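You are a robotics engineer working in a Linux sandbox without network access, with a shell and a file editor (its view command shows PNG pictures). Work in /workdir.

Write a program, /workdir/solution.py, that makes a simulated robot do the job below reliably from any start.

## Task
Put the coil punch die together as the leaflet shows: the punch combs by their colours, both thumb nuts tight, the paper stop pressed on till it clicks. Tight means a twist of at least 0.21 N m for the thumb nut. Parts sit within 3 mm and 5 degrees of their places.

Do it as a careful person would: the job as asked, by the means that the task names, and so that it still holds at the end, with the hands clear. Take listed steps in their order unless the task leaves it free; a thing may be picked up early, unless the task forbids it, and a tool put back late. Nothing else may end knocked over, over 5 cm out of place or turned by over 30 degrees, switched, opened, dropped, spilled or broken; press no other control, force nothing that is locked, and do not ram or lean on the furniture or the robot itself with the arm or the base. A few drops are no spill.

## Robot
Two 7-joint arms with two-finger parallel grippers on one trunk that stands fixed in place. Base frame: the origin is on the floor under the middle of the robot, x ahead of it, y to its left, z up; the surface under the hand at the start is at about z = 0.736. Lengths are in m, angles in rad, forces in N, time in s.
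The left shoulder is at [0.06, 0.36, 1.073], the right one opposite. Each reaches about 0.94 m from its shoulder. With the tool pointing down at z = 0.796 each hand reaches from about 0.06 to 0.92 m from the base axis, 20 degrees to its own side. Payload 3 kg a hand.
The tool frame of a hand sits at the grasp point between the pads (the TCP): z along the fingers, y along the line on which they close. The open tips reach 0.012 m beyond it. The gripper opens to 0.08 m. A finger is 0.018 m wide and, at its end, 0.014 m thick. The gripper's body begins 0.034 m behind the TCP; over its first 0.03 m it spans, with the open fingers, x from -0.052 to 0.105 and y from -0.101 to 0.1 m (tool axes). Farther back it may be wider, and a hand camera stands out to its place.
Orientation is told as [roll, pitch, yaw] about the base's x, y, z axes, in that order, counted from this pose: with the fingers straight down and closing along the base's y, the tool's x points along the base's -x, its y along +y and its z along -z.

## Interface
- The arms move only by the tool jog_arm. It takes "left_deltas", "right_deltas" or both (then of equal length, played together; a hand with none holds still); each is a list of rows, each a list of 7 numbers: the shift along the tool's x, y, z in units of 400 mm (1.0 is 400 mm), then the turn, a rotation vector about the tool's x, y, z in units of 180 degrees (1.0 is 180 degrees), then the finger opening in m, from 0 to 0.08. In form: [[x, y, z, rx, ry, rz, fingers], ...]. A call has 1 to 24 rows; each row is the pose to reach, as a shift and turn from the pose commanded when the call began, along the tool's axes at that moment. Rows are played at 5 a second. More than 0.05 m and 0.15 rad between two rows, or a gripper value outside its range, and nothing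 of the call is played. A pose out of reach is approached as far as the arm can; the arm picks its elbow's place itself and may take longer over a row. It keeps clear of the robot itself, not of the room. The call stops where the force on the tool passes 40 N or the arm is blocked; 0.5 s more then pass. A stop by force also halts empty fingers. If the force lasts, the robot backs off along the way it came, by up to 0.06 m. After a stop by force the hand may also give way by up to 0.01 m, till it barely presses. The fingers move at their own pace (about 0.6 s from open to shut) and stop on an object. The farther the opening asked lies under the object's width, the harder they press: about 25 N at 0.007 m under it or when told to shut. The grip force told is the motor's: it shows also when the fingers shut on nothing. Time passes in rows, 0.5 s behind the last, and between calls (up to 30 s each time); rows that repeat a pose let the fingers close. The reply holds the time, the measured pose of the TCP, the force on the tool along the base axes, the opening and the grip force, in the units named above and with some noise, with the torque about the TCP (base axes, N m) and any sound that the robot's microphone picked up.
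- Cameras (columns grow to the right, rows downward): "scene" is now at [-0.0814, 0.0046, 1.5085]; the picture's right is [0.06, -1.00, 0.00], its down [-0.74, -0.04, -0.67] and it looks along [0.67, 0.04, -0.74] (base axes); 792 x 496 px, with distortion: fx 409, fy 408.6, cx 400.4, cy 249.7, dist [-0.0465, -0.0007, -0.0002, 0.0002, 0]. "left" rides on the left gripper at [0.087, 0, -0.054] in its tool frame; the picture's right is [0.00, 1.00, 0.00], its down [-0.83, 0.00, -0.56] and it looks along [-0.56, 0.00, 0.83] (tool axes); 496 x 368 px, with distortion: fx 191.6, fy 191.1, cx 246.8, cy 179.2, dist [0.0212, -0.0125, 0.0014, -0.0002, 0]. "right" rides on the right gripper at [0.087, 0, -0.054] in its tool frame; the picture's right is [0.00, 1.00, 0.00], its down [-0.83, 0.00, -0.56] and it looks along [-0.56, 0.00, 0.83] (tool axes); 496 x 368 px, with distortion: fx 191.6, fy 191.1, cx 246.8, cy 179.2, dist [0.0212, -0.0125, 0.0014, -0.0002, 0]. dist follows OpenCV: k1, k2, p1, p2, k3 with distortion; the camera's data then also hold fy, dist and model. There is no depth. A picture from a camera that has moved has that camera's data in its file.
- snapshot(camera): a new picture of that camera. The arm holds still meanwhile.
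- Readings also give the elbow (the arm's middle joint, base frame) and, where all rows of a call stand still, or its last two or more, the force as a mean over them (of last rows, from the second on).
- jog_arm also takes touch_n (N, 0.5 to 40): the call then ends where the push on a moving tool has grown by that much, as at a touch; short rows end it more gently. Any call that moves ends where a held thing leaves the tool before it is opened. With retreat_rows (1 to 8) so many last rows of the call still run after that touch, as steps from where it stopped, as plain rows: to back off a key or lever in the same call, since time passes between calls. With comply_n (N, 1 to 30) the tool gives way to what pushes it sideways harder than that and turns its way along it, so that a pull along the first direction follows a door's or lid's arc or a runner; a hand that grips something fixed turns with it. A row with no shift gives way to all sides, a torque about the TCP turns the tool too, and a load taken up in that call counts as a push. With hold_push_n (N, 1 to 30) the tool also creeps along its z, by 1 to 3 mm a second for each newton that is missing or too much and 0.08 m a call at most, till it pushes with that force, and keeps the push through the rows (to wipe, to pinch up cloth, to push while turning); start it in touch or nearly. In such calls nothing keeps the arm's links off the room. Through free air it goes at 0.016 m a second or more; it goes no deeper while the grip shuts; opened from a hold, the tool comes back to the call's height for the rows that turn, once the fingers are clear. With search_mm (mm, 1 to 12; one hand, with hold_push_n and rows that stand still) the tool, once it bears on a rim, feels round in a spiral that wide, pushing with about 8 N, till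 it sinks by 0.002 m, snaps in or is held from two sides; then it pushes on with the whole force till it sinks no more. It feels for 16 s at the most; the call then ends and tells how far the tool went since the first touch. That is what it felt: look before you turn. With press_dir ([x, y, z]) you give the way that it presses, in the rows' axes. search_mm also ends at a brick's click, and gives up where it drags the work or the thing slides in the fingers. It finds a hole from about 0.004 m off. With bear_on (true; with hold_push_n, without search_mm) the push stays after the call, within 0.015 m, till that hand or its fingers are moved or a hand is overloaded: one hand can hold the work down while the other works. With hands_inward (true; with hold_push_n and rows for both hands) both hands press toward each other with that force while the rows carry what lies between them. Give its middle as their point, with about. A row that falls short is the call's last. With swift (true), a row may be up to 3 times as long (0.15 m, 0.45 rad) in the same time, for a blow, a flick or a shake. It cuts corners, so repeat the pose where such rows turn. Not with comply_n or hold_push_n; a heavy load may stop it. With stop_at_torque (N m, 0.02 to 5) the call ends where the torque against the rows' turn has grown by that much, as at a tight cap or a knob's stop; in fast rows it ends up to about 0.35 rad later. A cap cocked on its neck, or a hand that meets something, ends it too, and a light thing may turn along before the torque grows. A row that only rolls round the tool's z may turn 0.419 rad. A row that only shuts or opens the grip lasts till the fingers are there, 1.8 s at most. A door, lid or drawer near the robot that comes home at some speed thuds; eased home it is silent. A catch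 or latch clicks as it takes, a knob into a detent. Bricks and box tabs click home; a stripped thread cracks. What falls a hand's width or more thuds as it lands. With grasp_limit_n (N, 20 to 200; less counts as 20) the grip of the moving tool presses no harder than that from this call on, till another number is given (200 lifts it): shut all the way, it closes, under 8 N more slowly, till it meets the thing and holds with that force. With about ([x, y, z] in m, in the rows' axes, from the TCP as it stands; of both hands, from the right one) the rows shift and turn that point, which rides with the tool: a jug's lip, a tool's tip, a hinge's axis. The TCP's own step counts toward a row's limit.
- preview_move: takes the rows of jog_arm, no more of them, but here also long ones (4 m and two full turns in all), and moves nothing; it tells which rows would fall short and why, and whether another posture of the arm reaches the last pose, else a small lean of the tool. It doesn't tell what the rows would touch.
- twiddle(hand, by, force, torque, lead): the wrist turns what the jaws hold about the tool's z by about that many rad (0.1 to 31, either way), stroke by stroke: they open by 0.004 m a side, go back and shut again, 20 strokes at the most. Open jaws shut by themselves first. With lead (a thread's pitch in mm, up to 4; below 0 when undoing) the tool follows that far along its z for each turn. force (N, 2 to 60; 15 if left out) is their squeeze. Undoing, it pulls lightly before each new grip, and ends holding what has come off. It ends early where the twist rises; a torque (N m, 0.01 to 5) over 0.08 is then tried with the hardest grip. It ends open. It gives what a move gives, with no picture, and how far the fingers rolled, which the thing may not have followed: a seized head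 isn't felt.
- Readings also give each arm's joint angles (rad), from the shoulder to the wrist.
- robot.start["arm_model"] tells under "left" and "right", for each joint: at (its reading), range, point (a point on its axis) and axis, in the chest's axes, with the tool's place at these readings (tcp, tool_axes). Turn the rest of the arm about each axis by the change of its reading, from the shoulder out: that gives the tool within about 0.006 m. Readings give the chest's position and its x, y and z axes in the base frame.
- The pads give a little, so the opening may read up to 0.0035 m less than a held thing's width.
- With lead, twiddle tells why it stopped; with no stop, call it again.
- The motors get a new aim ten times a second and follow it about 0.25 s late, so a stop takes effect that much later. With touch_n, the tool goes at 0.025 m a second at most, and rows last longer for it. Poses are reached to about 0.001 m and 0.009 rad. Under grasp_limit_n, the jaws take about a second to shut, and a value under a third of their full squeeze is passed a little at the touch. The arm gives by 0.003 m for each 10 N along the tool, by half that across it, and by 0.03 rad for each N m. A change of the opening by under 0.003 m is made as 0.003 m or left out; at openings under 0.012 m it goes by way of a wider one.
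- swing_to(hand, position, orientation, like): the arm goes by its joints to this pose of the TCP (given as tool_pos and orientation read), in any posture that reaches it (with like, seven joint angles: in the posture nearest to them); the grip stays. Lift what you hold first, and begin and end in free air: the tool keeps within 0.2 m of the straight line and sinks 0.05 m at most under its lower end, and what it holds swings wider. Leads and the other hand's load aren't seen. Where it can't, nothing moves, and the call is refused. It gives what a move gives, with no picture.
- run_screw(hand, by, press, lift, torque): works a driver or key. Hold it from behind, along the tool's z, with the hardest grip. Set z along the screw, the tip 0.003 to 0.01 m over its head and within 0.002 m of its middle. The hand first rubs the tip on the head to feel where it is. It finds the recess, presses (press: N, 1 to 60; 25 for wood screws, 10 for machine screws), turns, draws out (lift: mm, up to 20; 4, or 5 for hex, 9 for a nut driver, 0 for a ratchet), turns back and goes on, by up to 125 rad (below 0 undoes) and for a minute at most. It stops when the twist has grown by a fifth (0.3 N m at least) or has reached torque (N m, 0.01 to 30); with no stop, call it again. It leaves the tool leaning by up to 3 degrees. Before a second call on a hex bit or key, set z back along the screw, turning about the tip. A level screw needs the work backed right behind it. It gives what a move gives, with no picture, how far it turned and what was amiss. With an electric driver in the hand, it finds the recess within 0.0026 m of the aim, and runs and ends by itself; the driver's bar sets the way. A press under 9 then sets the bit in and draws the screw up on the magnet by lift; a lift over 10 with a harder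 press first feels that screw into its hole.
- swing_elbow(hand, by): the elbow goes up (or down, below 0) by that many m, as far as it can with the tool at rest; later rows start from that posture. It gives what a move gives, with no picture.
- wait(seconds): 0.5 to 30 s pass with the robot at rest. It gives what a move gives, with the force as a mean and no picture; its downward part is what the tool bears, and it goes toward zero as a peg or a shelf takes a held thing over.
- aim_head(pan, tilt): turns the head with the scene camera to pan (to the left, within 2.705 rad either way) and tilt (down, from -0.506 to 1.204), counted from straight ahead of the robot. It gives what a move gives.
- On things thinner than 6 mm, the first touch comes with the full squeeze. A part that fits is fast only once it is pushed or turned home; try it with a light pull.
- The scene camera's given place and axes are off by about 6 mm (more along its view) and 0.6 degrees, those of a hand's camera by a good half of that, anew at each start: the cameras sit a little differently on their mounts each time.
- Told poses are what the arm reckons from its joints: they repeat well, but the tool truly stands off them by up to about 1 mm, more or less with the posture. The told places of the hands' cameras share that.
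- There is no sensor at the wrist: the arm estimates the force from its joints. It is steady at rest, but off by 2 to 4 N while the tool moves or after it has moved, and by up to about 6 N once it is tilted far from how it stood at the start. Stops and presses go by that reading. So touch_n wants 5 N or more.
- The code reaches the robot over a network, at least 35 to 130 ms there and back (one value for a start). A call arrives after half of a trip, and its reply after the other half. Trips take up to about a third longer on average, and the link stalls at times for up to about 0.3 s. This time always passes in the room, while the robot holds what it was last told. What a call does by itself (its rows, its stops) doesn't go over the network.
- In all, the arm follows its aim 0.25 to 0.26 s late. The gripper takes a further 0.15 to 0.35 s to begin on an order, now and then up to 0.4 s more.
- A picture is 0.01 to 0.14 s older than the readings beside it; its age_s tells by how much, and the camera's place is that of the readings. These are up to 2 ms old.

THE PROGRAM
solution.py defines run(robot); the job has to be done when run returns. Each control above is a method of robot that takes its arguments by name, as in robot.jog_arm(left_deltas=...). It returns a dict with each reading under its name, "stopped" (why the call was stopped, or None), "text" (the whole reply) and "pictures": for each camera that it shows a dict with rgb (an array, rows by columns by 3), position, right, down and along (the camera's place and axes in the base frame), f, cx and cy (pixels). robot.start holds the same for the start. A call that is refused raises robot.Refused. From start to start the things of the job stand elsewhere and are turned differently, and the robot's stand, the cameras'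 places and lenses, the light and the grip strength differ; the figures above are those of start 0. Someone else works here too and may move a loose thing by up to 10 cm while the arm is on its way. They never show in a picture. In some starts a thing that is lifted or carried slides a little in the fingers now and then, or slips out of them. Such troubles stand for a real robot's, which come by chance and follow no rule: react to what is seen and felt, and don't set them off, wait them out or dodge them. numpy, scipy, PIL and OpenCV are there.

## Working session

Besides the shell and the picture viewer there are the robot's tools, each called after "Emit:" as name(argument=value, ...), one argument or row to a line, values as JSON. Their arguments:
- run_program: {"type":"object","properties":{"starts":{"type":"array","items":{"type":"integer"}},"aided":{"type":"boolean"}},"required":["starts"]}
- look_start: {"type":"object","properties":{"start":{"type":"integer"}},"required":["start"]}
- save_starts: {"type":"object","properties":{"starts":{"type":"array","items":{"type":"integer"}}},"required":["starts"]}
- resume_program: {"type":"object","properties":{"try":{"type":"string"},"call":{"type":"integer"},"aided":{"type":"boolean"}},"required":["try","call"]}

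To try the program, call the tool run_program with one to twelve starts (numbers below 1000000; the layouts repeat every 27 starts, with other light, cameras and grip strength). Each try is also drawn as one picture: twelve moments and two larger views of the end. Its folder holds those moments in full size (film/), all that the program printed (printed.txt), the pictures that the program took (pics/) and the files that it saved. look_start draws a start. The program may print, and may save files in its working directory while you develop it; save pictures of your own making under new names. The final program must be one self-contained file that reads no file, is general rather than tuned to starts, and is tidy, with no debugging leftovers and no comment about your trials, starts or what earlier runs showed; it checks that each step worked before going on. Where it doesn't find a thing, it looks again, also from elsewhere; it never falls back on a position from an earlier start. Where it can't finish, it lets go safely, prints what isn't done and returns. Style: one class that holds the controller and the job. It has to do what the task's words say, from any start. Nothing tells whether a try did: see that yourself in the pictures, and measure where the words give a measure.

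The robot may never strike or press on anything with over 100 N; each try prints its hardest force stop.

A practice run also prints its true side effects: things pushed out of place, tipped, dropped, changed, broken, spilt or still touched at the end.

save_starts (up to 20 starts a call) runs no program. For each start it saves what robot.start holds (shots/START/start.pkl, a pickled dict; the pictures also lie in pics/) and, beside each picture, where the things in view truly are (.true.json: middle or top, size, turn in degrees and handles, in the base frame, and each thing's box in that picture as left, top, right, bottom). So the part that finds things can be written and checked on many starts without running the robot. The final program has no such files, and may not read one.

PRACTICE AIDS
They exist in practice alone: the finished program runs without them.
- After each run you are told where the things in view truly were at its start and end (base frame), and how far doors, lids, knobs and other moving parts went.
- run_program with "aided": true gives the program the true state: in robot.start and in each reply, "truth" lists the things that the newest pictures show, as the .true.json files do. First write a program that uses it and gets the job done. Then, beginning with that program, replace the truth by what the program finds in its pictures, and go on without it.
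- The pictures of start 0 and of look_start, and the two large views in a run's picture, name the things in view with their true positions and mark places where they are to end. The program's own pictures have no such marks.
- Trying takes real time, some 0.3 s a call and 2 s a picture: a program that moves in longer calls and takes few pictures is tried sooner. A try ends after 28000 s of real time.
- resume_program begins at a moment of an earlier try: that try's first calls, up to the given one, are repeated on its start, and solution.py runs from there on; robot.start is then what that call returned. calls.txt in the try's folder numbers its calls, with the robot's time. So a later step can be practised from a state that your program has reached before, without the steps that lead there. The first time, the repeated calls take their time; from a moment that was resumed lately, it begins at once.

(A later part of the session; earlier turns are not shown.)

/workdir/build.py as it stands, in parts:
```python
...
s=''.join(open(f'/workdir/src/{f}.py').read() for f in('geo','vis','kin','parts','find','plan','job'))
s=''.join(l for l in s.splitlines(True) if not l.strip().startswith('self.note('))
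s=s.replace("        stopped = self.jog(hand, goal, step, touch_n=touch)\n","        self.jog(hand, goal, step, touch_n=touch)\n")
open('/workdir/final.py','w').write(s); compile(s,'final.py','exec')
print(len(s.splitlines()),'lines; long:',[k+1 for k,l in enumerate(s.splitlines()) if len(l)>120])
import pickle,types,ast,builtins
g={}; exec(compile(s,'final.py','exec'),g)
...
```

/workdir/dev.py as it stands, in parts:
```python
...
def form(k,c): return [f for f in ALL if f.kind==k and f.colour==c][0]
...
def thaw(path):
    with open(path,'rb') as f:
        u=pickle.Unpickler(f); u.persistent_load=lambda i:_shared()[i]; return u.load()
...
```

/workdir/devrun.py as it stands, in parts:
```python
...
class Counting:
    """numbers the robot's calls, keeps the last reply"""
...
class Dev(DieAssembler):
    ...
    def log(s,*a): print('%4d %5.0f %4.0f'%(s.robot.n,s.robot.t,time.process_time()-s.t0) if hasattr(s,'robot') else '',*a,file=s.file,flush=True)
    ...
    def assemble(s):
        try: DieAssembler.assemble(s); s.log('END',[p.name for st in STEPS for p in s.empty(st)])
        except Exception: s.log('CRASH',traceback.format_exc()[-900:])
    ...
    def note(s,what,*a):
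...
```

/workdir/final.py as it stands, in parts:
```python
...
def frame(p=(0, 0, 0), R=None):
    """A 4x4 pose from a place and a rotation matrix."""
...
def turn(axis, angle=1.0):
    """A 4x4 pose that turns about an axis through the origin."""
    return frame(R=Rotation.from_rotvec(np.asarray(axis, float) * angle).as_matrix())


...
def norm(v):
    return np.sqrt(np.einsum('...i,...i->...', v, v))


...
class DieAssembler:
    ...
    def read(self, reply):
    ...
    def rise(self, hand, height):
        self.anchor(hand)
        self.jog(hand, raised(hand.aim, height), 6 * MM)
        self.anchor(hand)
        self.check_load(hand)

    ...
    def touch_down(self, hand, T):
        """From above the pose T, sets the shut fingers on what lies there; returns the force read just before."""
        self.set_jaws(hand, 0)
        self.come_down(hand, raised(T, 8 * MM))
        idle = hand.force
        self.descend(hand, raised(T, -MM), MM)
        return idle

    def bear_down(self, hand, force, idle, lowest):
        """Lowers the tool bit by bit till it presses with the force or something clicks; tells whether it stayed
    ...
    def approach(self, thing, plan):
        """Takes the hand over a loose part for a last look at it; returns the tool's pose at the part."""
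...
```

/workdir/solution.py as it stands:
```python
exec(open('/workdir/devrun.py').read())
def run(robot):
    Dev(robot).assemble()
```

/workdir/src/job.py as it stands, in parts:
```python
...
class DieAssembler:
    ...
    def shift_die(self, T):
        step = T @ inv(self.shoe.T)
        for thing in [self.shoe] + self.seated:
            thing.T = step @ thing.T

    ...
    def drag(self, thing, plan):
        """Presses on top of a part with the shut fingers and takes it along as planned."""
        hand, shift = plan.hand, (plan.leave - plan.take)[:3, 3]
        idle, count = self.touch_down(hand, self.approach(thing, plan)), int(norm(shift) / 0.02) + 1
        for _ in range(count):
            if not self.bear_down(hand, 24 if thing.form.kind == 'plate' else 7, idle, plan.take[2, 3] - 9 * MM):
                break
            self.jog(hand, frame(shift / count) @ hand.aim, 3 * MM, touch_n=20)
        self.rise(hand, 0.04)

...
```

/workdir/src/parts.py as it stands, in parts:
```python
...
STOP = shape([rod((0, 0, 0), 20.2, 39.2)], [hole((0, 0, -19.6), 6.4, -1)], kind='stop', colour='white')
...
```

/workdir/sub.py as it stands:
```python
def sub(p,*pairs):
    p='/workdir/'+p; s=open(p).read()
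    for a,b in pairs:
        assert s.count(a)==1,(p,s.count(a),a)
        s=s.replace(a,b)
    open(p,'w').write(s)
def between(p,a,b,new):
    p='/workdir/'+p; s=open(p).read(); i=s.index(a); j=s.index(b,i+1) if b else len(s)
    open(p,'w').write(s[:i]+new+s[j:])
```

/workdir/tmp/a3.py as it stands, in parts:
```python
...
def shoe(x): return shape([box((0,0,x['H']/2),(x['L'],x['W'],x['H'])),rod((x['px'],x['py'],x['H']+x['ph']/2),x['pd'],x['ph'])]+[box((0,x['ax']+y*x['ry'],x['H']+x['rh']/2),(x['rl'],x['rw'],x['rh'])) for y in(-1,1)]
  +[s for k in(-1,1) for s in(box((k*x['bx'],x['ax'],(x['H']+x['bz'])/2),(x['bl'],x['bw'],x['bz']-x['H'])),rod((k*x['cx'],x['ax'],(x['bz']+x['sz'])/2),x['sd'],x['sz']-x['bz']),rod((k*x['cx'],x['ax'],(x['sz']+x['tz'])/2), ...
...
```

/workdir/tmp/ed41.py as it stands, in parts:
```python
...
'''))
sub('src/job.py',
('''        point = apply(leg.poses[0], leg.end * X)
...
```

```bash
cd /workdir; sed -n 13,30p src/parts.py; cat > tmp/dragx.py <<'EOF'
exec(open('/workdir/devrun.py').read())
class Done(BaseException): pass
class Ex(Dev):
    def drag(s,thing,plan):
        hand,shift=plan.hand,(plan.leave-plan.take)[:3,3]
        idle,count=s.touch_down(hand,s.approach(thing,plan)),int(norm(shift)/.02)+1
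        def tr():
            c=[t for t in s.robot.last.get('truth',[]) if t['name']=='top bar']
            s.log('   TRUE',*[(t['centre'],t['yaw']) for t in c],'tool',hand.T[:3,3].round(4),(hand.force-idle).round(1))
        tr(); top=hand.T[2,3]
        for _ in range(count):
            if not s.bear_down(hand,11,idle,plan.take[2,3]-9*MM): break
            if s.jog(hand,frame(shift/count)@hand.aim,3*MM,touch_n=20): s.log('   STOP')
            tr()
        s.rise(hand,.04)
    def transfer(s,t,p): s.note('plan',t,p); raise Done
def run(robot):
    try: Ex(robot).assemble()
    except Done: pass
EOF
cp tmp/dragx.py solution.py
```

```text
def plate_shape(thickness, pierced, colour):
    marks = [m for x in PILLARS for m in bores(x, 10.8, thickness)]
    marks += [m for k in range(20 * pierced) for m in bores((k - 9.5) * 6.2, 4, thickness)]
    row = [box((0, 0, 0), (124, 7, thickness + 2))] * pierced
    return shape([box((0, 0, 0), (203.6, 35.6, thickness))], marks, 4, hollows=row, kind='plate', colour=colour)


def comb_shape(length, colour):
    pins = [rod(((k - 1.5) * 6.2, 0, -9.5 - length / 2), 2.9, length + 1) for k in range(4)]
    return shape([box((0, 0, 0), (23.6, 15.6, 19.6))] + pins, kind='comb', colour=colour)


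PAN_MOUTH = np.vstack([stroke((-62, y, 8.5), (62, y, 8.5), 4) for y in (-10.15, 10.15)]
                      + [stroke((x, -9, 8.5), (x, 9, 8.5), 2) for x in (-63.15, 63.15)])
PAN = shape([box((0, 0, 0), (131, 25.8, 17))], [PAN_MOUTH], 4, kind='pan', colour='orange')
DIE_PLATE = plate_shape(10, True, 'slate')
GUIDE_PLATE = plate_shape(12, True, 'gold')
TOP_BAR = plate_shape(12, False, 'steel')
```

Emit:
resume_program(
  try="042_start330",
  call=705,
  aided=true,
)

```text
start 330: the program ran to its end; ended at 1334 s after 116 calls; force stops 0; side effects: none; picture: runs/043_start330/film.png
truly, at the start (base frame, m): die shoe middle [0.779, -0.048, 0.805], turned -9.0 degrees; chip pan middle [0.588, 0.077, 0.758], turned 104.0 degrees; die plate middle [0.706, 0.26, 0.776], turned -95.0 degrees; guide plate middle [0.817, 0.254, 0.777], turned -96.0 degrees; top bar middle [0.933, 0.314, 0.76], turned -88.0 degrees; punch comb middle [0.868, -0.183, 0.769], turned 135.0 degrees; punch comb middle [0.833, -0.322, 0.767], turned 177.0 degrees; punch comb middle [0.833, -0.388, 0.767], turned -67.0 degrees; punch comb middle [0.875, -0.373, 0.77], turned 51.0 degrees; punch comb middle [0.758, -0.288, 0.767], turned 73.0 degrees; spacer ring middle [0.736, -0.213, 0.772], turned -95.0 degrees; pillar sleeve middle [0.659, -0.455, 0.76], turned -6.0 degrees; spacer ring middle [0.7, -0.319, 0.762], turned -78.0 degrees; pillar sleeve middle [0.635, -0.206, 0.769], turned 27.0 degrees; thumb nut middle [0.682, -0.252, 0.768], turned -96.0 degrees; thumb nut middle [0.754, -0.396, 0.768], turned -137.0 degrees
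truly, at the end (base frame, m): die shoe middle [0.699, -0.046, 0.805], turned 9.0 degrees; die plate middle [0.697, -0.034, 0.79], turned -171.0 degrees; guide plate middle [0.698, -0.035, 0.807], turned -171.0 degrees; top bar middle [0.876, 0.416, 0.755], turned -50.0 degrees; punch comb middle [0.746, -0.027, 0.812], turned -171.0 degrees; punch comb middle [0.722, -0.03, 0.811], turned -171.0 degrees; punch comb middle [0.697, -0.034, 0.81], turned -170.0 degrees; punch comb middle [0.673, -0.038, 0.811], turned 9.0 degrees; punch comb middle [0.648, -0.042, 0.812], turned 9.0 degrees; pillar sleeve middle [0.782, -0.021, 0.823], turned 144.0 degrees; pillar sleeve middle [0.613, -0.048, 0.823], turned 23.0 degrees; thumb nut middle [0.682, -0.252, 0.768], turned -96.0 degrees; thumb nut middle [0.754, -0.396, 0.768], turned -137.0 degrees; paper stop middle [0.69, -0.402, 0.779], turned -66.0 degrees; binding disc middle [0.764, 0.552, 0.775], turned -95.0 degrees; binding disc middle [0.845, 0.568, 0.775], turned -95.0 degrees
```

```bash
cd /workdir && grep -v "down\|pick" runs/043_start330/log.txt | cut -c1-170 | head -120
```

```text
 706  1105   30 SLIDE plate 0 [-0.004  0.145  0.   ] 3.656720555156512
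 714  1148   30    TRUE ([0.933, 0.314, 0.76], -88.0) tool [0.933 0.314 0.781] [ 0.1 -0.3  4.1]
 719  1152   30 bear [ 1.7 -0.6 10. ] [ 1.1 -0.7  4.4] [0.933 0.313 0.781]
 720  1154   30    TRUE ([0.933, 0.314, 0.76], -88.0) tool [0.933 0.332 0.781] [ 1.9 -1.   7.9]
 724  1157   30 bear [ 2.2 -0.9  9.7] [1.9 0.  6.5] [0.934 0.332 0.781]
 725  1159   30    TRUE ([0.933, 0.314, 0.76], -88.0) tool [0.933 0.349 0.781] [ 1.8 -1.3 11.6]
 725  1159   30 bear [ 1.8 -1.3 11.6] [ 2.  -0.6  6.5] [0.933 0.349 0.781]
 726  1161   30    TRUE ([0.933, 0.314, 0.76], -88.0) tool [0.932 0.368 0.781] [ 4.4 -1.2 12.8]
 726  1161   30 bear [ 4.4 -1.2 12.8] [ 1.8 -0.4  6.7] [0.932 0.368 0.781]
 727  1163   30    TRUE ([0.933, 0.314, 0.76], -88.0) tool [0.932 0.385 0.781] [ 2.8 -0.3 11.3]
 727  1163   30 bear [ 2.8 -0.3 11.3] [ 2.1 -0.9  6.5] [0.932 0.385 0.781]
 728  1165   30    TRUE ([0.937, 0.32, 0.755], -86.0) tool [0.93  0.404 0.776] [-1.4  0.3  7.9]
 731  1167   30 bear [-1.4 -0.6 10. ] [-0.  -0.6  3.6] [0.93  0.404 0.776]
 732  1169   30    TRUE ([0.938, 0.339, 0.755], -86.0) tool [0.93  0.422 0.776] [-0.5  0.3  7.6]
 735  1172   30 bear [-0.8  0.4  9.8] [1.1 0.1 5.4] [0.93  0.422 0.776]
 736  1174   30    TRUE ([0.938, 0.355, 0.755], -86.0) tool [0.93  0.438 0.776] [ 0.4 -4.  11.4]
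 736  1174   30 bear [ 0.4 -4.  11.4] [ 1.6 -2.9  5.4] [0.93  0.438 0.776]
 737  1176   30    TRUE ([0.938, 0.375, 0.755], -86.0) tool [0.93  0.458 0.776] [ 1.8 -2.1  9.9]
 752  1196   32  found plate steel v121-123 [0.936 0.375 0.007] 0.85
 752  1196   32  found plate steel v121-123 [0.936 0.375 0.007] 0.85
 753  1199   75 SLIDE plate 0 [-0.002  0.025  0.   ] 3.409574747439473
 761  1242   75    TRUE ([0.936, 0.375, 0.755], -86.0) tool [0.935 0.374 0.776] [-1.7  0.1  1.2]
 768  1248   75 bear [-4.3 -0.5 10.6] [ 1.  -0.2  8. ] [0.936 0.374 0.776]
 769  1250   75    TRUE ([0.938, 0.384, 0.755], -86.0) tool [0.935 0.385 0.776] [-3.4 -4.   9.2]
 770  1250   75 bear [-6.2 -3.5 12.1] [ 1.4 -1.3  8.3] [0.935 0.386 0.776]
 771  1252   75    TRUE ([0.939, 0.396, 0.755], -85.0) tool [0.935 0.398 0.776] [ 2.4 -5.3 10.2]
 784  1269   75  found plate steel v125-127 [0.937 0.398 0.007] 0.83
 785  1270   90 SLIDE plate 0 [-0.115 -0.009  0.   ] 4.424081176290027
 793  1297   90    TRUE ([0.937, 0.398, 0.755], -85.0) tool [0.93  0.462 0.776] [1.3 0.7 2.4]
 801  1303   90 bear [ 0.   0.  13.8] [ 2.3 -1.4  8.8] [0.931 0.461 0.776]
 802  1305   90    TRUE ([0.937, 0.398, 0.755], -85.0) tool [0.912 0.46  0.776] [ 1.1 -0.6 11.5]
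 802  1305   90 bear [ 1.1 -0.6 11.5] [ 2.2 -1.   8.9] [0.912 0.46  0.776]
 803  1307   90    TRUE ([0.925, 0.398, 0.755], -82.0) tool [0.893 0.459 0.776] [-0.1 -0.5 11.3]
 803  1307   90 bear [-0.1 -0.5 11.3] [ 2.2 -1.   8.6] [0.893 0.459 0.776]
 804  1309   90    TRUE ([0.915, 0.401, 0.755], -73.0) tool [0.875 0.457 0.775] [ 4.4  0.3 12.1]
 804  1309   90 bear [ 4.4  0.3 12.1] [ 2.8 -1.1  8.4] [0.875 0.457 0.775]
 805  1311   90    TRUE ([0.904, 0.406, 0.755], -65.0) tool [0.855 0.456 0.775] [ 4.3  1.6 12. ]
 805  1311   90 bear [ 4.3  1.6 12. ] [ 2.7 -0.3  8.5] [0.855 0.456 0.775]
 806  1313   90    TRUE ([0.892, 0.41, 0.755], -58.0) tool [0.837 0.454 0.775] [ 7.4  1.4 12.6]
 806  1313   90 bear [ 7.4  1.4 12.6] [ 3.4 -0.8  8.5] [0.837 0.454 0.775]
 807  1315   90    TRUE ([0.877, 0.415, 0.755], -51.0) tool [0.817 0.454 0.775] [ 4.7  0.8 13.8]
 820  1331   92  found plate steel v129-131 [0.876 0.416 0.007] 0.79
 820  1331   92  found plate steel v129-131 [0.876 0.416 0.007] 0.79
 821  1334   92 PLAN plate steel left > seat c1.5/1.5 w36 lean -15>-15 drop 0
```

```bash
cd /workdir && export OMP_NUM_THREADS=1 && cat > tmp/ed42.py <<'EOF'
import sys; sys.path.insert(0,'/workdir')
from sub import sub
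sub('src/job.py',
('''        """Presses on top of a part with the shut fingers and takes it along as planned."""
''','''        """Presses on top of a part with the shut fingers and takes it along as planned.

        The press is so light that fingers which slip off the part are not thrown against the table.
        """
'''),
("24 if thing.form.kind == 'plate' else 7","11 if thing.form.kind == 'plate' else 7"))
EOF
python tmp/ed42.py; python build.py
cat > tmp/rakex.py <<'EOF'
exec(open('/workdir/tmp/dragx.py').read())
class Rx(Ex):
    def __init__(s,robot):
        s.file=open('log.txt','w'); s.k=0; s.t0=time.process_time(); r=Counting(robot,s.log)
        s.__dict__.update(thaw('/workdir/runs/042_start330/state_705.pkl')); s.robot=r; r.n=735; s.holds={}; s.resumed=True
        s.cameras=[s.head]+[h.camera for h in s.hands]; s.read(robot.start); s.chores=[]
        for h in s.hands: h.aim=h.T; h.asked=.08; h.parked=False
        s.shift_die(frame([-.012,0,0])@s.shoe.T@turn(Z,np.radians(-2)))
        bar=[t for t in s.loose if t.form.kind=='plate'][0]; bar.T=frame([.958,.263,s.table+.006])@turn(Z,np.radians(92)); bar.rating=0; bar.inspected=False
def run(robot):
    try: Rx(robot).assemble()
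    except Done: pass
EOF
cp tmp/rakex.py solution.py
```

```text
2384 lines; long: []
unknown attrs set()
unused []
```

Emit:
resume_program(
  try="041_start330",
  call=735,
  aided=true,
)

```text
start 330: the program ran to its end; ended at 1433 s after 122 calls; force stops 0; side effects: none; picture: runs/044_start330/film.png
truly, at the start (base frame, m): die shoe middle [0.779, -0.048, 0.805], turned -9.0 degrees; chip pan middle [0.588, 0.077, 0.758], turned 104.0 degrees; die plate middle [0.706, 0.26, 0.776], turned -95.0 degrees; guide plate middle [0.817, 0.254, 0.777], turned -96.0 degrees; top bar middle [0.933, 0.314, 0.76], turned -88.0 degrees; punch comb middle [0.868, -0.183, 0.769], turned 135.0 degrees; punch comb middle [0.833, -0.322, 0.767], turned 177.0 degrees; punch comb middle [0.833, -0.388, 0.767], turned -67.0 degrees; punch comb middle [0.875, -0.373, 0.77], turned 51.0 degrees; punch comb middle [0.758, -0.288, 0.767], turned 73.0 degrees; spacer ring middle [0.736, -0.213, 0.772], turned -95.0 degrees; pillar sleeve middle [0.659, -0.455, 0.76], turned -6.0 degrees; spacer ring middle [0.7, -0.319, 0.762], turned -78.0 degrees; pillar sleeve middle [0.635, -0.206, 0.769], turned 27.0 degrees; thumb nut middle [0.682, -0.252, 0.768], turned -96.0 degrees; thumb nut middle [0.754, -0.396, 0.768], turned -137.0 degrees
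truly, at the end (base frame, m): die shoe middle [0.687, -0.046, 0.805], turned 7.0 degrees; die plate middle [0.685, -0.034, 0.79], turned -173.0 degrees; guide plate middle [0.685, -0.033, 0.807], turned 7.0 degrees; top bar middle [0.857, 0.427, 0.755], turned -46.0 degrees; punch comb middle [0.734, -0.027, 0.812], turned -173.0 degrees; punch comb middle [0.71, -0.03, 0.811], turned -173.0 degrees; punch comb middle [0.685, -0.033, 0.81], turned -173.0 degrees; punch comb middle [0.661, -0.036, 0.811], turned 7.0 degrees; punch comb middle [0.636, -0.039, 0.812], turned 7.0 degrees; pillar sleeve middle [0.769, -0.023, 0.823], turned 67.0 degrees; pillar sleeve middle [0.602, -0.045, 0.823], turned 22.0 degrees; thumb nut middle [0.682, -0.252, 0.768], turned -96.0 degrees; thumb nut middle [0.754, -0.396, 0.768], turned -137.0 degrees; paper stop middle [0.755, -0.343, 0.779], turned -72.0 degrees; binding disc middle [0.764, 0.552, 0.775], turned -95.0 degrees; binding disc middle [0.845, 0.568, 0.775], turned -95.0 degrees
```

```bash
cd /workdir && grep -v "bear\|pick" runs/044_start330/log.txt | uniq | cut -c1-190 | head -100
```

```text
 746  1194    1  found plate steel v120-122 [0.958 0.263 0.007] 0.78
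 747  1196   25 SLIDE plate 0 [-0.022  0.012  0.   ] 7.551012119333084
 755  1233   26    down [ 0.1 -0.2  0.3] F-3 w0.0 
 756  1235   26    down [ 0.5 -0.7  1.6] F2 w0.0 
 756  1235   26    TRUE ([0.958, 0.263, 0.755], -88.0) tool [0.942 0.262 0.776] [ 0.6 -0.1  4.4]
 762  1241   26    TRUE ([0.954, 0.265, 0.755], -88.0) tool [0.932 0.267 0.776] [ 2.9 -0.6  9.7]
 763  1242   26    TRUE ([0.942, 0.27, 0.755], -88.0) tool [0.92  0.273 0.776] [ 2.3 -0.7  8.3]
 776  1259   26  found plate steel v124-126 [0.941 0.271 0.006] 0.82
 777  1260   58 SLIDE plate 0 [-0.004  0.145  0.   ] 5.228844010688459
 784  1302   59    down [-0.1 -0.  -0.5] F-1 w0.0 
 785  1304   59    down [0.1 0.2 1.5] F2 w0.0 
 785  1304   59    TRUE ([0.941, 0.271, 0.755], -88.0) tool [0.94  0.271 0.776] [-0.7  1.6  2.5]
 791  1310   59    TRUE ([0.943, 0.285, 0.755], -88.0) tool [0.941 0.286 0.776] [ 0.3 -1.9  7.7]
 794  1313   59    TRUE ([0.944, 0.301, 0.755], -88.0) tool [0.94  0.304 0.776] [ 0.7 -2.8  9.1]
 796  1316   59    TRUE ([0.944, 0.322, 0.755], -88.0) tool [0.94  0.325 0.776] [2.6 1.  9.9]
 797  1318   59    TRUE ([0.943, 0.338, 0.755], -88.0) tool [0.939 0.341 0.776] [ 1.6 -3.1  8.9]
 799  1321   59    TRUE ([0.943, 0.358, 0.755], -87.0) tool [0.939 0.362 0.776] [2.6 0.1 9.9]
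 800  1323   59    TRUE ([0.943, 0.376, 0.755], -87.0) tool [0.939 0.379 0.776] [ 2.7 -1.1  9.5]
 802  1325   59    TRUE ([0.942, 0.392, 0.755], -87.0) tool [0.939 0.395 0.776] [-0.2 -4.  11. ]
 803  1327   59    TRUE ([0.942, 0.413, 0.755], -87.0) tool [0.938 0.416 0.776] [ 0.4  1.6 11.3]
 816  1345   59  found plate steel v128-130 [0.94  0.413 0.007] 0.77
 817  1347  113 SLIDE plate 0 [-0.145 -0.009  0.   ] 6.7593475523058695
 826  1390  114    down [ 0.1 -0.   0.1] F-1 w0.0 
 827  1393  114    down [0.3 0.2 1.7] F2 w0.0 
 827  1393  114    TRUE ([0.941, 0.413, 0.755], -87.0) tool [0.935 0.48  0.776] [ 0.6 -0.2  2.8]
 834  1399  114    TRUE ([0.932, 0.412, 0.755], -82.0) tool [0.919 0.479 0.776] [4.2 0.5 8.9]
 836  1402  114    TRUE ([0.921, 0.412, 0.755], -77.0) tool [0.901 0.477 0.776] [ 2.  -0.5 10.8]
 837  1404  114    TRUE ([0.91, 0.413, 0.755], -72.0) tool [0.883 0.477 0.776] [ 3.  -1.5 10.8]
 838  1406  114    TRUE ([0.902, 0.415, 0.755], -67.0) tool [0.865 0.475 0.776] [ 2.3 -0.5  9.6]
 839  1408  114    TRUE ([0.893, 0.417, 0.755], -61.0) tool [0.847 0.474 0.776] [ 4.9  0.1 11. ]
 840  1410  114    TRUE ([0.882, 0.42, 0.755], -55.0) tool [0.829 0.473 0.776] [ 5.7 -0.7 11.5]
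 841  1412  114    TRUE ([0.87, 0.423, 0.755], -51.0) tool [0.811 0.472 0.776] [ 4.9 -0.9 11.8]
 842  1414  114    TRUE ([0.857, 0.427, 0.755], -46.0) tool [0.793 0.471 0.776] [ 3.8 -1.7 12.6]
 856  1431  115  found plate steel v132-134 [0.857 0.427 0.007] 0.78
 857  1433  115 PLAN plate steel left > seat c0.9/0.9 w36 lean -5>-5 drop 0
```

```bash
cd /workdir; for f in runs/03[0138]_*/log.txt runs/036_*/log.txt runs/042*/log.txt; do awk -v f=$f '/PLAN stop/{p=1} p&&/ bear |snap|click/{print substr(f,6,13), substr($0,1,135)}' $f; done | sed 's/the .* tool went since the first touch/went/' | head -80
```

```text
030_start104/  698  1415  112 bear [-0.2  0.7  8.3] [ 0.9 -0.5  3.8] [0.572 0.107 0.806]
030_start107/  843  1604  186 bear [1.3 1.3 6.9] [0.2 0.3 3.3] [0.699 0.048 0.814]
030_start108/  813  1642  142 bear [-2.7  1.6  7.8] [-0.1 -0.5  4.5] [ 0.565 -0.05   0.805]
030_start110/ 1221  2226  245 bear [0.2 0.6 3.4] [ 0.8 -0.7  3.6] [0.761 0.243 0.807]
030_start114/ 1258  2352  368 bear [-3.8  0.   8.9] [ 0.4 -0.7  4.7] [ 0.622 -0.079  0.818]
030_start125/  862  1679  167 bear [-1.  -0.5  7.8] [ 0.4 -0.7  4.8] [0.723 0.141 0.811]
030_start130/ 1021  1932  202 bear [-1.3  0.5  6.6] [ 0.4 -0.1  3.4] [0.706 0.228 0.81 ]
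030_start132/  749  1481  153 bear [0.5 0.5 9.5] [ 0.5 -0.3  4.9] [0.645 0.176 0.802]
031_start136/  902  1633  153 bear [-5.7  1.9  9.6] [ 0.3 -0.1  4.9] [0.802 0.112 0.8  ]
031_start139/ 1044  1844  183   <jog_arm>  went: [0.003, 0.0007, -0.0141] / heard: snap / stopped in row 3 (left 
031_start139/ 1088  1900  184 bear [-14.3   4.8  30.5] [ 0.3 -0.1 13.3] [0.637 0.115 0.807]
031_start140/  977  1717  180 bear [-1.   0.6  6.4] [ 1.1 -0.3  4.8] [ 0.758 -0.064  0.81 ]
031_start143/  975  1819  159 bear [-2.9  1.8  7.2] [0.8 0.2 4.1] [0.752 0.037 0.803]
031_start145/  873  1620  128 bear [-3.2  1.8  7. ] [ 0.4 -0.3  4.8] [0.705 0.055 0.811]
031_start153/ 1129  1958  195   <jog_arm>  went: [0.0009, 0.0007, -0.0124] / heard: snap / stopped in row 3 (left
031_start153/ 1152  1983  195 bear [-20.1   4.1  27.7] [-0.3  0.1 14.4] [0.799 0.192 0.808]
031_start154/  861  1595  146 bear [-0.9 -0.1  7. ] [ 0.6 -0.4  3.2] [0.551 0.094 0.801]
031_start156/ 1042  1935  274 bear [-3.4  0.8  8.3] [ 0.2 -0.7  3.2] [0.61  0.055 0.81 ]
033_start190/ 1300  2243  218 bear [-1.6 -1.3  7.7] [ 0.1 -0.3  3.1] [0.801 0.113 0.799]
033_start194/ 1280  2244  211 bear [-1.9 -0.4  8.9] [0.8 0.5 5.8] [ 0.763 -0.064  0.807]
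033_start196/ 1358  2438  552 bear [-1.1 -0.5  6.9] [-0.1  0.8  4.2] [0.677 0.103 0.817]
033_start203/ 1456  2583  302 bear [-0.9  2.3  9.8] [0.8 0.2 4.8] [0.631 0.22  0.817]
033_start208/  991  1800  169   <jog_arm>  went: [0.0008, -0.0001, -0.0141] / heard: snap / stopped in row 3 (lef
033_start212/ 1383  2406  263   <jog_arm>  went: [-0.0003, -0.0021, -0.014] / heard: snap / stopped in row 3 (lef
038_start299/ 1335  2497  369   <jog_arm>  went: [-0.0007, 0.0003, -0.0123] / heard: snap / stopped in row 3 (lef
038_start303/ 1275  2199  333 bear [-3.6  3.   4.8] [ 0.5 -1.   3.5] [ 0.616 -0.084  0.819]
038_start305/ 1054  1975  211 bear [-2.8  2.3  6.3] [0.5 0.3 4.2] [0.752 0.036 0.803]
038_start308/  880  1776  154 bear [ 0.9 -0.2  7.2] [ 0.6 -0.5  3.9] [0.627 0.183 0.8  ]
038_start317/  976  1949  182 bear [-2.9  0.1  6.3] [ 0.5 -0.6  4. ] [0.619 0.247 0.819]
038_start319/  869  1577  195 bear [ 0.2  0.3 10. ] [ 0.1 -0.4  4.8] [0.704 0.228 0.81 ]
038_start322/  839  1684  187   <jog_arm>  went: [0.0006, 0.0001, -0.0124] / heard: snap / stopped in row 3 (left
038_start323/  972  1887  180 bear [-3.6  0.2  9.2] [0.3 0.8 4.7] [0.7   0.047 0.813]
036_start216/ 1106  2008  165 bear [-2.3  2.4  9.8] [ 0.2 -0.7  4.6] [ 0.564 -0.05   0.805]
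036_start219/ 1670  2841  238 bear [-1.2 -1.4  8.3] [0.6 0.4 5.1] [0.661 0.059 0.806]
036_start228/ 1300  2214  188 bear [-3.8  0.2 11.3] [0.8 0.4 4.1] [0.689 0.286 0.818]
036_start233/ 1584  2808  255 bear [-1.7 -0.5  7.9] [ 0.2 -0.4  5.1] [0.722 0.141 0.811]
036_start241/ 1318  2222  220 bear [-5.1  1.9  9.1] [-0.   0.   4.9] [0.762 0.04  0.817]
042_start330/ 1161  2058  315 bear [-1.6 -0.2  7.5] [ 0.6 -0.6  4.6] [ 0.634 -0.084  0.819]
```

```bash
cd /workdir && cp final.py solution.py && cp final.py old/final_045.py && grep -c "open(\|truth\|note(\|/workdir" solution.py
```

```text
0
```

Emit:
run_program(
  starts=[332,333,334,335,336,337,338,357],
)

```text
start 332: the program ran to its end; ended at 1836 s after 1006 calls; force stops 0; side effects: none; picture: runs/045_start332/film.png
truly, at the start (base frame, m): die shoe middle [0.71, 0.085, 0.791], turned 129.0 degrees; chip pan middle [0.519, 0.066, 0.743], turned 79.0 degrees; die plate middle [0.611, 0.338, 0.761], turned -95.0 degrees; guide plate middle [0.691, 0.332, 0.762], turned -95.0 degrees; top bar middle [0.842, 0.348, 0.748], turned 27.0 degrees; punch comb middle [0.681, -0.096, 0.755], turned -168.0 degrees; punch comb middle [0.721, -0.237, 0.771], turned -95.0 degrees; punch comb middle [0.68, -0.288, 0.752], turned -105.0 degrees; punch comb middle [0.76, -0.296, 0.752], turned -38.0 degrees; punch comb middle [0.771, -0.226, 0.745], turned 63.0 degrees; spacer ring middle [0.69, -0.139, 0.747], turned -90.0 degrees; pillar sleeve middle [0.464, -0.139, 0.745], turned -123.0 degrees; spacer ring middle [0.643, -0.175, 0.747], turned -96.0 degrees; pillar sleeve middle [0.843, -0.263, 0.745], turned 94.0 degrees; thumb nut middle [0.586, -0.179, 0.753], turned 144.0 degrees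; thumb nut middle [0.61, -0.279, 0.753], turned -86.0 degrees
truly, at the end (base frame, m): die shoe middle [0.693, 0.084, 0.791], turned 121.0 degrees; chip pan middle [0.682, 0.078, 0.759], turned 121.0 degrees; die plate middle [0.682, 0.078, 0.775], turned -59.0 degrees; guide plate middle [0.682, 0.078, 0.792], turned -59.0 degrees; top bar middle [0.682, 0.078, 0.825], turned -59.0 degrees; thumb nut middle [0.639, 0.151, 0.84], turned 155.0 degrees; thumb nut middle [0.726, 0.005, 0.84], turned -86.0 degrees; paper stop middle [0.756, 0.037, 0.77], turned -33.0 degrees
Setback with the pan: the part is not where it was
The thumb nut stood a twist of 0.31 N m.
The thumb nut stood a twist of 0.38 N m.
The die is put together.

start 333: the program ran to its end; ended at 1903 s after 1031 calls; force stops 0; side effects: none; picture: runs/045_start333/film.png
truly, at the start (base frame, m): die shoe middle [0.688, 0.107, 0.788], turned -92.0 degrees; chip pan middle [0.849, 0.225, 0.74], turned 85.0 degrees; die plate middle [0.633, 0.376, 0.758], turned -97.0 degrees; guide plate middle [0.785, 0.12, 0.737], turned -94.0 degrees; top bar middle [0.751, 0.396, 0.759], turned -93.0 degrees; punch comb middle [0.813, -0.097, 0.752], turned -120.0 degrees; punch comb middle [0.688, -0.225, 0.749], turned 107.0 degrees; punch comb middle [0.663, -0.349, 0.739], turned -100.0 degrees; punch comb middle [0.793, -0.265, 0.753], turned -49.0 degrees; punch comb middle [0.703, -0.123, 0.749], turned 22.0 degrees; spacer ring middle [0.592, -0.118, 0.744], turned -81.0 degrees; pillar sleeve middle [0.484, -0.309, 0.742], turned 52.0 degrees; spacer ring middle [0.623, -0.173, 0.744], turned -67.0 degrees; pillar sleeve middle [0.514, -0.047, 0.742], turned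 -121.0 degrees; thumb nut middle [0.65, -0.252, 0.75], turned 106.0 degrees; thumb nut middle [0.655, -0.322, 0.75], turned 69.0 degrees
truly, at the end (base frame, m): die shoe middle [0.688, 0.107, 0.788], turned -93.0 degrees; chip pan middle [0.7, 0.106, 0.756], turned -92.0 degrees; die plate middle [0.7, 0.106, 0.772], turned -92.0 degrees; guide plate middle [0.7, 0.106, 0.789], turned -93.0 degrees; top bar middle [0.7, 0.107, 0.822], turned -93.0 degrees; punch comb middle [0.698, 0.057, 0.795], turned -92.0 degrees; punch comb middle [0.701, 0.131, 0.794], turned 87.0 degrees; punch comb middle [0.7, 0.106, 0.793], turned -92.0 degrees; punch comb middle [0.699, 0.081, 0.794], turned -92.0 degrees; punch comb middle [0.702, 0.156, 0.795], turned 88.0 degrees; spacer ring middle [0.703, 0.191, 0.78], turned -19.0 degrees; pillar sleeve middle [0.696, 0.021, 0.806], turned 70.0 degrees; pillar sleeve middle [0.704, 0.191, 0.806], turned 11.0 degrees; thumb nut middle [0.704, 0.191, 0.837], turned 98.0 degrees; thumb nut middle [0.696, 0.021, 0.837], turned 76.0 degrees; paper stop middle [0.66, 0.181, 0.767], turned 169.0 degrees
Setback with the comb: the part has slipped out of the jaws
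The thumb nut stood a twist of 0.31 N m.
The thumb nut stood a twist of 0.50 N m.
The die is put together.

start 334: the program ran to its end; ended at 1450 s after 798 calls; force stops 1, the hardest at 40 N; side effects: none; picture: runs/045_start334/film.png
truly, at the start (base frame, m): die shoe middle [0.649, 0.106, 0.798], turned 117.0 degrees; chip pan middle [0.472, 0.012, 0.751], turned -47.0 degrees; die plate middle [0.507, 0.384, 0.769], turned -84.0 degrees; guide plate middle [0.443, 0.283, 0.748], turned 88.0 degrees; top bar middle [0.736, 0.431, 0.755], turned 38.0 degrees; punch comb middle [0.802, -0.054, 0.762], turned -67.0 degrees; punch comb middle [0.788, -0.143, 0.763], turned 27.0 degrees; punch comb middle [0.803, -0.3, 0.764], turned -141.0 degrees; punch comb middle [0.83, -0.249, 0.763], turned 54.0 degrees; punch comb middle [0.759, -0.101, 0.762], turned -101.0 degrees; spacer ring middle [0.586, -0.087, 0.755], turned -94.0 degrees; pillar sleeve middle [0.769, 0.19, 0.752], turned -67.0 degrees; spacer ring middle [0.658, -0.155, 0.755], turned -82.0 degrees; pillar sleeve middle [0.761, -0.198, 0.762], turned -179.0 degrees; thumb nut middle [0.663, -0.231, 0.761], turned -77.0 degrees; thumb nut middle [0.68, -0.323, 0.751], turned -4.0 degrees
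truly, at the end (base frame, m): die shoe middle [0.649, 0.106, 0.798], turned 117.0 degrees; chip pan middle [0.638, 0.1, 0.767], turned -63.0 degrees; die plate middle [0.638, 0.1, 0.783], turned -63.0 degrees; guide plate middle [0.638, 0.101, 0.8], turned 117.0 degrees; top bar middle [0.638, 0.101, 0.833], turned -63.0 degrees; punch comb middle [0.615, 0.145, 0.805], turned -63.0 degrees; punch comb middle [0.649, 0.079, 0.804], turned 117.0 degrees; punch comb middle [0.638, 0.101, 0.803], turned -63.0 degrees; punch comb middle [0.626, 0.123, 0.804], turned 118.0 degrees; punch comb middle [0.66, 0.057, 0.805], turned -63.0 degrees; pillar sleeve middle [0.599, 0.176, 0.816], turned -119.0 degrees; pillar sleeve middle [0.677, 0.025, 0.816], turned -110.0 degrees; thumb nut middle [0.677, 0.025, 0.848], turned -109.0 degrees; thumb nut middle [0.599, 0.176, 0.848], turned -18.0 degrees; paper stop middle [0.71, 0.056, 0.778], turned 34.0 degrees; binding disc middle [0.505, 0.681, 0.768], turned -84.0 degrees
The thumb nut stood a twist of 0.39 N m.
The thumb nut stood a twist of 0.53 N m.
The die is put together.

start 335: the program ran to its end; ended at 1856 s after 1003 calls; force stops 1, the hardest at 60 N; side effects: none; picture: runs/045_start335/film.png
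truly, at the start (base frame, m): die shoe middle [0.658, 0.111, 0.787], turned -86.0 degrees; chip pan middle [0.516, 0.169, 0.74], turned 80.0 degrees; die plate middle [0.5, 0.401, 0.758], turned -85.0 degrees; guide plate middle [0.58, 0.408, 0.759], turned -85.0 degrees; top bar middle [0.653, 0.419, 0.759], turned -81.0 degrees; punch comb middle [0.751, 0.03, 0.751], turned -148.0 degrees; punch comb middle [0.784, -0.136, 0.752], turned 140.0 degrees; punch comb middle [0.671, -0.222, 0.749], turned 72.0 degrees; punch comb middle [0.689, -0.165, 0.767], turned 144.0 degrees; punch comb middle [0.795, -0.088, 0.751], turned -5.0 degrees; spacer ring middle [0.532, -0.07, 0.751], turned -84.0 degrees; pillar sleeve middle [0.826, -0.205, 0.741], turned -175.0 degrees; spacer ring middle [0.673, -0.067, 0.744], turned -68.0 degrees; pillar sleeve middle [0.414, 0.094, 0.741], turned -20.0 degrees; thumb nut middle [0.67, -0.118, 0.75], turned -90.0 degrees; thumb nut middle [0.567, -0.147, 0.75], turned -68.0 degrees
truly, at the end (base frame, m): die shoe middle [0.657, 0.111, 0.787], turned -86.0 degrees; chip pan middle [0.669, 0.113, 0.756], turned 95.0 degrees; die plate middle [0.669, 0.112, 0.772], turned -86.0 degrees; guide plate middle [0.669, 0.112, 0.789], turned -86.0 degrees; top bar middle [0.669, 0.112, 0.821], turned -86.0 degrees; punch comb middle [0.666, 0.161, 0.794], turned 94.0 degrees; punch comb middle [0.668, 0.136, 0.793], turned 94.0 degrees; punch comb middle [0.669, 0.112, 0.792], turned 94.0 degrees; punch comb middle [0.671, 0.087, 0.793], turned 94.0 degrees; punch comb middle [0.673, 0.062, 0.794], turned 94.0 degrees; pillar sleeve middle [0.675, 0.026, 0.805], turned -153.0 degrees; spacer ring middle [0.663, 0.196, 0.78],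 turned -137.0 degrees; pillar sleeve middle [0.663, 0.196, 0.805], turned -48.0 degrees; thumb nut middle [0.663, 0.196, 0.836], turned -176.0 degrees; thumb nut middle [0.675, 0.027, 0.836], turned -123.0 degrees; paper stop middle [0.621, 0.181, 0.767], turned -161.0 degrees
Setback with the ring: the part is not where it was
The thumb nut stood a twist of 0.50 N m.
The thumb nut stood a twist of 0.38 N m.
The die is put together.

start 336: the program ran to its end; ended at 1810 s after 952 calls; force stops 0; side effects: none; picture: runs/045_start336/film.png
truly, at the start (base frame, m): die shoe middle [0.631, 0.236, 0.804], turned -159.0 degrees; chip pan middle [0.448, 0.131, 0.756], turned -106.0 degrees; die plate middle [0.516, 0.481, 0.774], turned -84.0 degrees; guide plate middle [0.607, 0.492, 0.775], turned -83.0 degrees; top bar middle [0.731, 0.573, 0.76], turned 84.0 degrees; punch comb middle [0.781, 0.072, 0.755], turned 104.0 degrees; punch comb middle [0.588, -0.038, 0.765], turned -174.0 degrees; punch comb middle [0.698, -0.209, 0.758], turned -25.0 degrees; punch comb middle [0.804, -0.112, 0.769], turned 88.0 degrees; punch comb middle [0.75, -0.019, 0.778], turned -84.0 degrees; spacer ring middle [0.674, 0.021, 0.76], turned -52.0 degrees; pillar sleeve middle [0.501, -0.132, 0.758], turned 106.0 degrees; spacer ring middle [0.626, 0.016, 0.765], turned -78.0 degrees; pillar sleeve middle [0.577, 0.119, 0.758], turned 95.0 degrees; thumb nut middle [0.605, -0.104, 0.766], turned 67.0 degrees; thumb nut middle [0.698, -0.15, 0.766], turned -86.0 degrees
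truly, at the end (base frame, m): die shoe middle [0.63, 0.236, 0.804], turned -159.0 degrees; die plate middle [0.635, 0.224, 0.788], turned 21.0 degrees; guide plate middle [0.635, 0.224, 0.805], turned 21.0 degrees; top bar middle [0.635, 0.225, 0.838], turned -159.0 degrees; pillar sleeve middle [0.555, 0.194, 0.822], turned 130.0 degrees; thumb nut middle [0.714, 0.255, 0.853], turned 93.0 degrees; thumb nut middle [0.556, 0.194, 0.853], turned -67.0 degrees; paper stop middle [0.687, 0.291, 0.783], turned 81.0 degrees; binding disc middle [0.513, 0.778, 0.774], turned -84.0 degrees; binding disc middle [0.507, 0.824, 0.774], turned -84.0 degrees; binding disc middle [0.502, 0.87, 0.774], turned -84.0 degrees
Setback with the pan: the part has slipped out of the jaws
Setback with the plate: the part has slipped out of the jaws
The thumb nut stood a twist of 0.43 N m.
The thumb nut stood a twist of 0.33 N m.
The die is put together.

start 337: the program ran to its end; ended at 1876 s after 1042 calls; force stops 0; side effects: none; picture: runs/045_start337/film.png
truly, at the start (base frame, m): die shoe middle [0.654, 0.089, 0.795], turned 18.0 degrees; chip pan middle [0.472, 0.144, 0.748], turned -130.0 degrees; die plate middle [0.589, 0.33, 0.766], turned -96.0 degrees; guide plate middle [0.668, 0.321, 0.767], turned -96.0 degrees; top bar middle [0.748, 0.313, 0.767], turned -96.0 degrees; punch comb middle [0.64, -0.099, 0.759], turned -88.0 degrees; punch comb middle [0.641, -0.262, 0.757], turned -118.0 degrees; punch comb middle [0.697, -0.4, 0.761], turned 23.0 degrees; punch comb middle [0.736, -0.323, 0.76], turned -90.0 degrees; punch comb middle [0.659, -0.169, 0.757], turned -179.0 degrees; spacer ring middle [0.559, -0.165, 0.752],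 turned -111.0 degrees; pillar sleeve middle [0.494, -0.379, 0.749], turned 173.0 degrees; spacer ring middle [0.563, -0.215, 0.752], turned -105.0 degrees; pillar sleeve middle [0.648, -0.333, 0.759], turned -77.0 degrees; thumb nut middle [0.518, -0.288, 0.758], turned -99.0 degrees; thumb nut middle [0.577, -0.269, 0.758], turned -51.0 degrees
truly, at the end (base frame, m): die shoe middle [0.654, 0.089, 0.795], turned 18.0 degrees; die plate middle [0.65, 0.1, 0.78], turned 18.0 degrees; guide plate middle [0.65, 0.1, 0.796], turned -162.0 degrees; top bar middle [0.65, 0.1, 0.829], turned 18.0 degrees; thumb nut middle [0.569, 0.074, 0.844], turned -86.0 degrees; thumb nut middle [0.731, 0.127, 0.844], turned -68.0 degrees; paper stop middle [0.595, 0.037, 0.775], turned -101.0 degrees; binding disc middle [0.651, 0.621, 0.765], turned -96.0 degrees
Setback with the comb: the part has slipped out of the jaws
Setback with the sleeve: the part does not go home
The thumb nut stood a twist of 0.44 N m.
The thumb nut stood a twist of 0.43 N m.
The die is put together.

start 338: the program ran to its end; ended at 1845 s after 1012 calls; force stops 0; side effects: none; picture: runs/045_start338/film.png
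truly, at the start (base frame, m): die shoe middle [0.64, 0.142, 0.804], turned -102.0 degrees; chip pan middle [0.495, 0.189, 0.756], turned -84.0 degrees; die plate middle [0.604, 0.396, 0.774], turned -96.0 degrees; guide plate middle [0.664, 0.392, 0.775], turned -93.0 degrees; top bar middle [0.763, 0.38, 0.775], turned -96.0 degrees; punch comb middle [0.691, -0.051, 0.765], turned -36.0 degrees; punch comb middle [0.778, -0.208, 0.769], turned 6.0 degrees; punch comb middle [0.578, -0.351, 0.755], turned 147.0 degrees; punch comb middle [0.799, -0.25, 0.769], turned -106.0 degrees; punch comb middle [0.762, -0.093, 0.76], turned -3.0 degrees; spacer ring middle [0.681, -0.122, 0.76], turned -118.0 degrees; pillar sleeve middle [0.416, -0.081, 0.758], turned 38.0 degrees; spacer ring middle [0.665, -0.195, 0.76], turned -99.0 degrees; pillar sleeve middle [0.733, 0.019, 0.758], turned 26.0 degrees; thumb nut middle [0.578, -0.115, 0.766], turned -177.0 degrees; thumb nut middle [0.548, -0.307, 0.761], turned -74.0 degrees
truly, at the end (base frame, m): die shoe middle [0.64, 0.142, 0.804], turned -102.0 degrees; chip pan middle [0.653, 0.14, 0.772], turned -102.0 degrees; die plate middle [0.652, 0.139, 0.788], turned -102.0 degrees; guide plate middle [0.652, 0.139, 0.805], turned -102.0 degrees; top bar middle [0.652, 0.14, 0.838], turned -102.0 degrees; punch comb middle [0.662, 0.188, 0.811], turned 78.0 degrees; punch comb middle [0.657, 0.163, 0.81], turned 79.0 degrees; punch comb middle [0.652, 0.139, 0.809], turned 78.0 degrees; punch comb middle [0.647, 0.115, 0.81], turned -102.0 degrees; punch comb middle [0.642, 0.091, 0.811], turned 78.0 degrees; pillar sleeve middle [0.669, 0.223, 0.822], turned 54.0 degrees; pillar sleeve middle [0.634, 0.057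, 0.822], turned 41.0 degrees; thumb nut middle [0.669, 0.223, 0.853], turned -168.0 degrees; thumb nut middle [0.634, 0.056, 0.853], turned 49.0 degrees; paper stop middle [0.624, 0.219, 0.784], turned 62.0 degrees
Setback with the comb: the part does not go home
The thumb nut stood a twist of 0.49 N m.
The thumb nut stood a twist of 0.51 N m.
The die is put together.

start 357: the program ran to its end; ended at 2041 s after 1133 calls; force stops 1, the hardest at 42 N; side effects: none; picture: runs/045_start357/film.png
truly, at the start (base frame, m): die shoe middle [0.779, -0.048, 0.805], turned -9.0 degrees; chip pan middle [0.588, 0.077, 0.758], turned 104.0 degrees; die plate middle [0.706, 0.26, 0.776], turned -95.0 degrees; guide plate middle [0.817, 0.254, 0.777], turned -96.0 degrees; top bar middle [0.933, 0.314, 0.76], turned -88.0 degrees; punch comb middle [0.868, -0.183, 0.769], turned 135.0 degrees; punch comb middle [0.833, -0.322, 0.767], turned 177.0 degrees; punch comb middle [0.833, -0.388, 0.767], turned -67.0 degrees; punch comb middle [0.875, -0.373, 0.77], turned 51.0 degrees; punch comb middle [0.758, -0.288, 0.767], turned 73.0 degrees; spacer ring middle [0.736, -0.213, 0.772], turned -95.0 degrees; pillar sleeve middle [0.659, -0.455, 0.76], turned -6.0 degrees; spacer ring middle [0.7, -0.319, 0.762], turned -78.0 degrees; pillar sleeve middle [0.635, -0.206, 0.769], turned 27.0 degrees; thumb nut middle [0.682, -0.252, 0.768], turned -96.0 degrees; thumb nut middle [0.754, -0.396, 0.768], turned -137.0 degrees
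truly, at the end (base frame, m): die shoe middle [0.684, -0.054, 0.805], turned 10.0 degrees; die plate middle [0.682, -0.042, 0.79], turned -170.0 degrees; guide plate middle [0.682, -0.043, 0.807], turned -170.0 degrees; top bar middle [0.682, -0.042, 0.84], turned 10.0 degrees; thumb nut middle [0.598, -0.057, 0.855], turned -140.0 degrees; thumb nut middle [0.766, -0.027, 0.855], turned -121.0 degrees; paper stop middle [0.618, -0.097, 0.785], turned 149.0 degrees
Setback with the comb: the part does not go home
Setback with the nut: the part is not where it was
The thumb nut stood a twist of 0.29 N m.
The thumb nut stood a twist of 0.30 N m.
The die is put together.
```

```bash
cd /workdir && export OMP_NUM_THREADS=1; awk '{$1="";$2="";$3=""; print}' runs/045_start335/calls.txt | sort | uniq -c; ls runs/045_start335/film; ls runs/045_start335/pics | head -5; cat chk; ./chk 045
```

```text
      1    aim_head
    343    jog_arm
    164    snapshot
    325    swing_to
      6    twiddle
    164    wait
00_0s.png
01_44s.png
02_86s.png
03_166s.png
04_266s.png
05_411s.png
06_566s.png
07_781s.png
08_966s.png
09_1190s.png
10_1481s.png
11_1856s.png
000_left.json
000_left.png
000_right.json
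000_right.png
000_scene.json
#!/usr/bin/env python
# usage: chk NNN ; for each try the late picture that shows the red comb best -> tmp/m.png
import sys,glob,cv2,numpy as np
sys.path.insert(0,'/workdir')
from mont import mont
ims=[]
for d in sorted(glob.glob('/workdir/runs/%s*'%sys.argv[1])):
    best=None; F=sorted(glob.glob(d+'/pics/*.png')+glob.glob(d+'/pics/*.jpg'),key=lambda f:int(f.split('/')[-1].split('_')[0]))
    for k,f in enumerate(F[-int(sys.argv[2]) if len(sys.argv)>2 else -26:]):
        i=cv2.imread(f); h=cv2.cvtColor(i,cv2.COLOR_BGR2HSV); s=(h[...,1]>110)&(h[...,2]>50)
        red=s&((h[...,0]<5)|(h[...,0]>172)); blue=s&(abs(h[...,0]-114.)<9)
        m=cv2.blur(np.float32(red),(15,15))**.5*cv2.blur(np.float32(red),(61,61))*np.minimum(cv2.blur(np.float32(blue),(201,201)),.02)*(1+k/10)
        if 'scene' not in f and (best is None or m.max()>best[0]): best=(m.max(),f,i,np.unravel_index(m.argmax(),m.shape))
    _,f,i,(y,x)=best; y=np.clip(y,110,258); x=np.clip(x,170,326); c=np.ascontiguousarray(i[y-110:y+110,x-170:x+170][::-1,::-1])
    cv2.putText(c,d.split('start')[1]+' %d/%d'%(F.index(f)+1,len(F)),(2,14),0,.5,(0,255,255)); ims.append(c)
mont(ims,4,'/workdir/tmp/m.png')
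```

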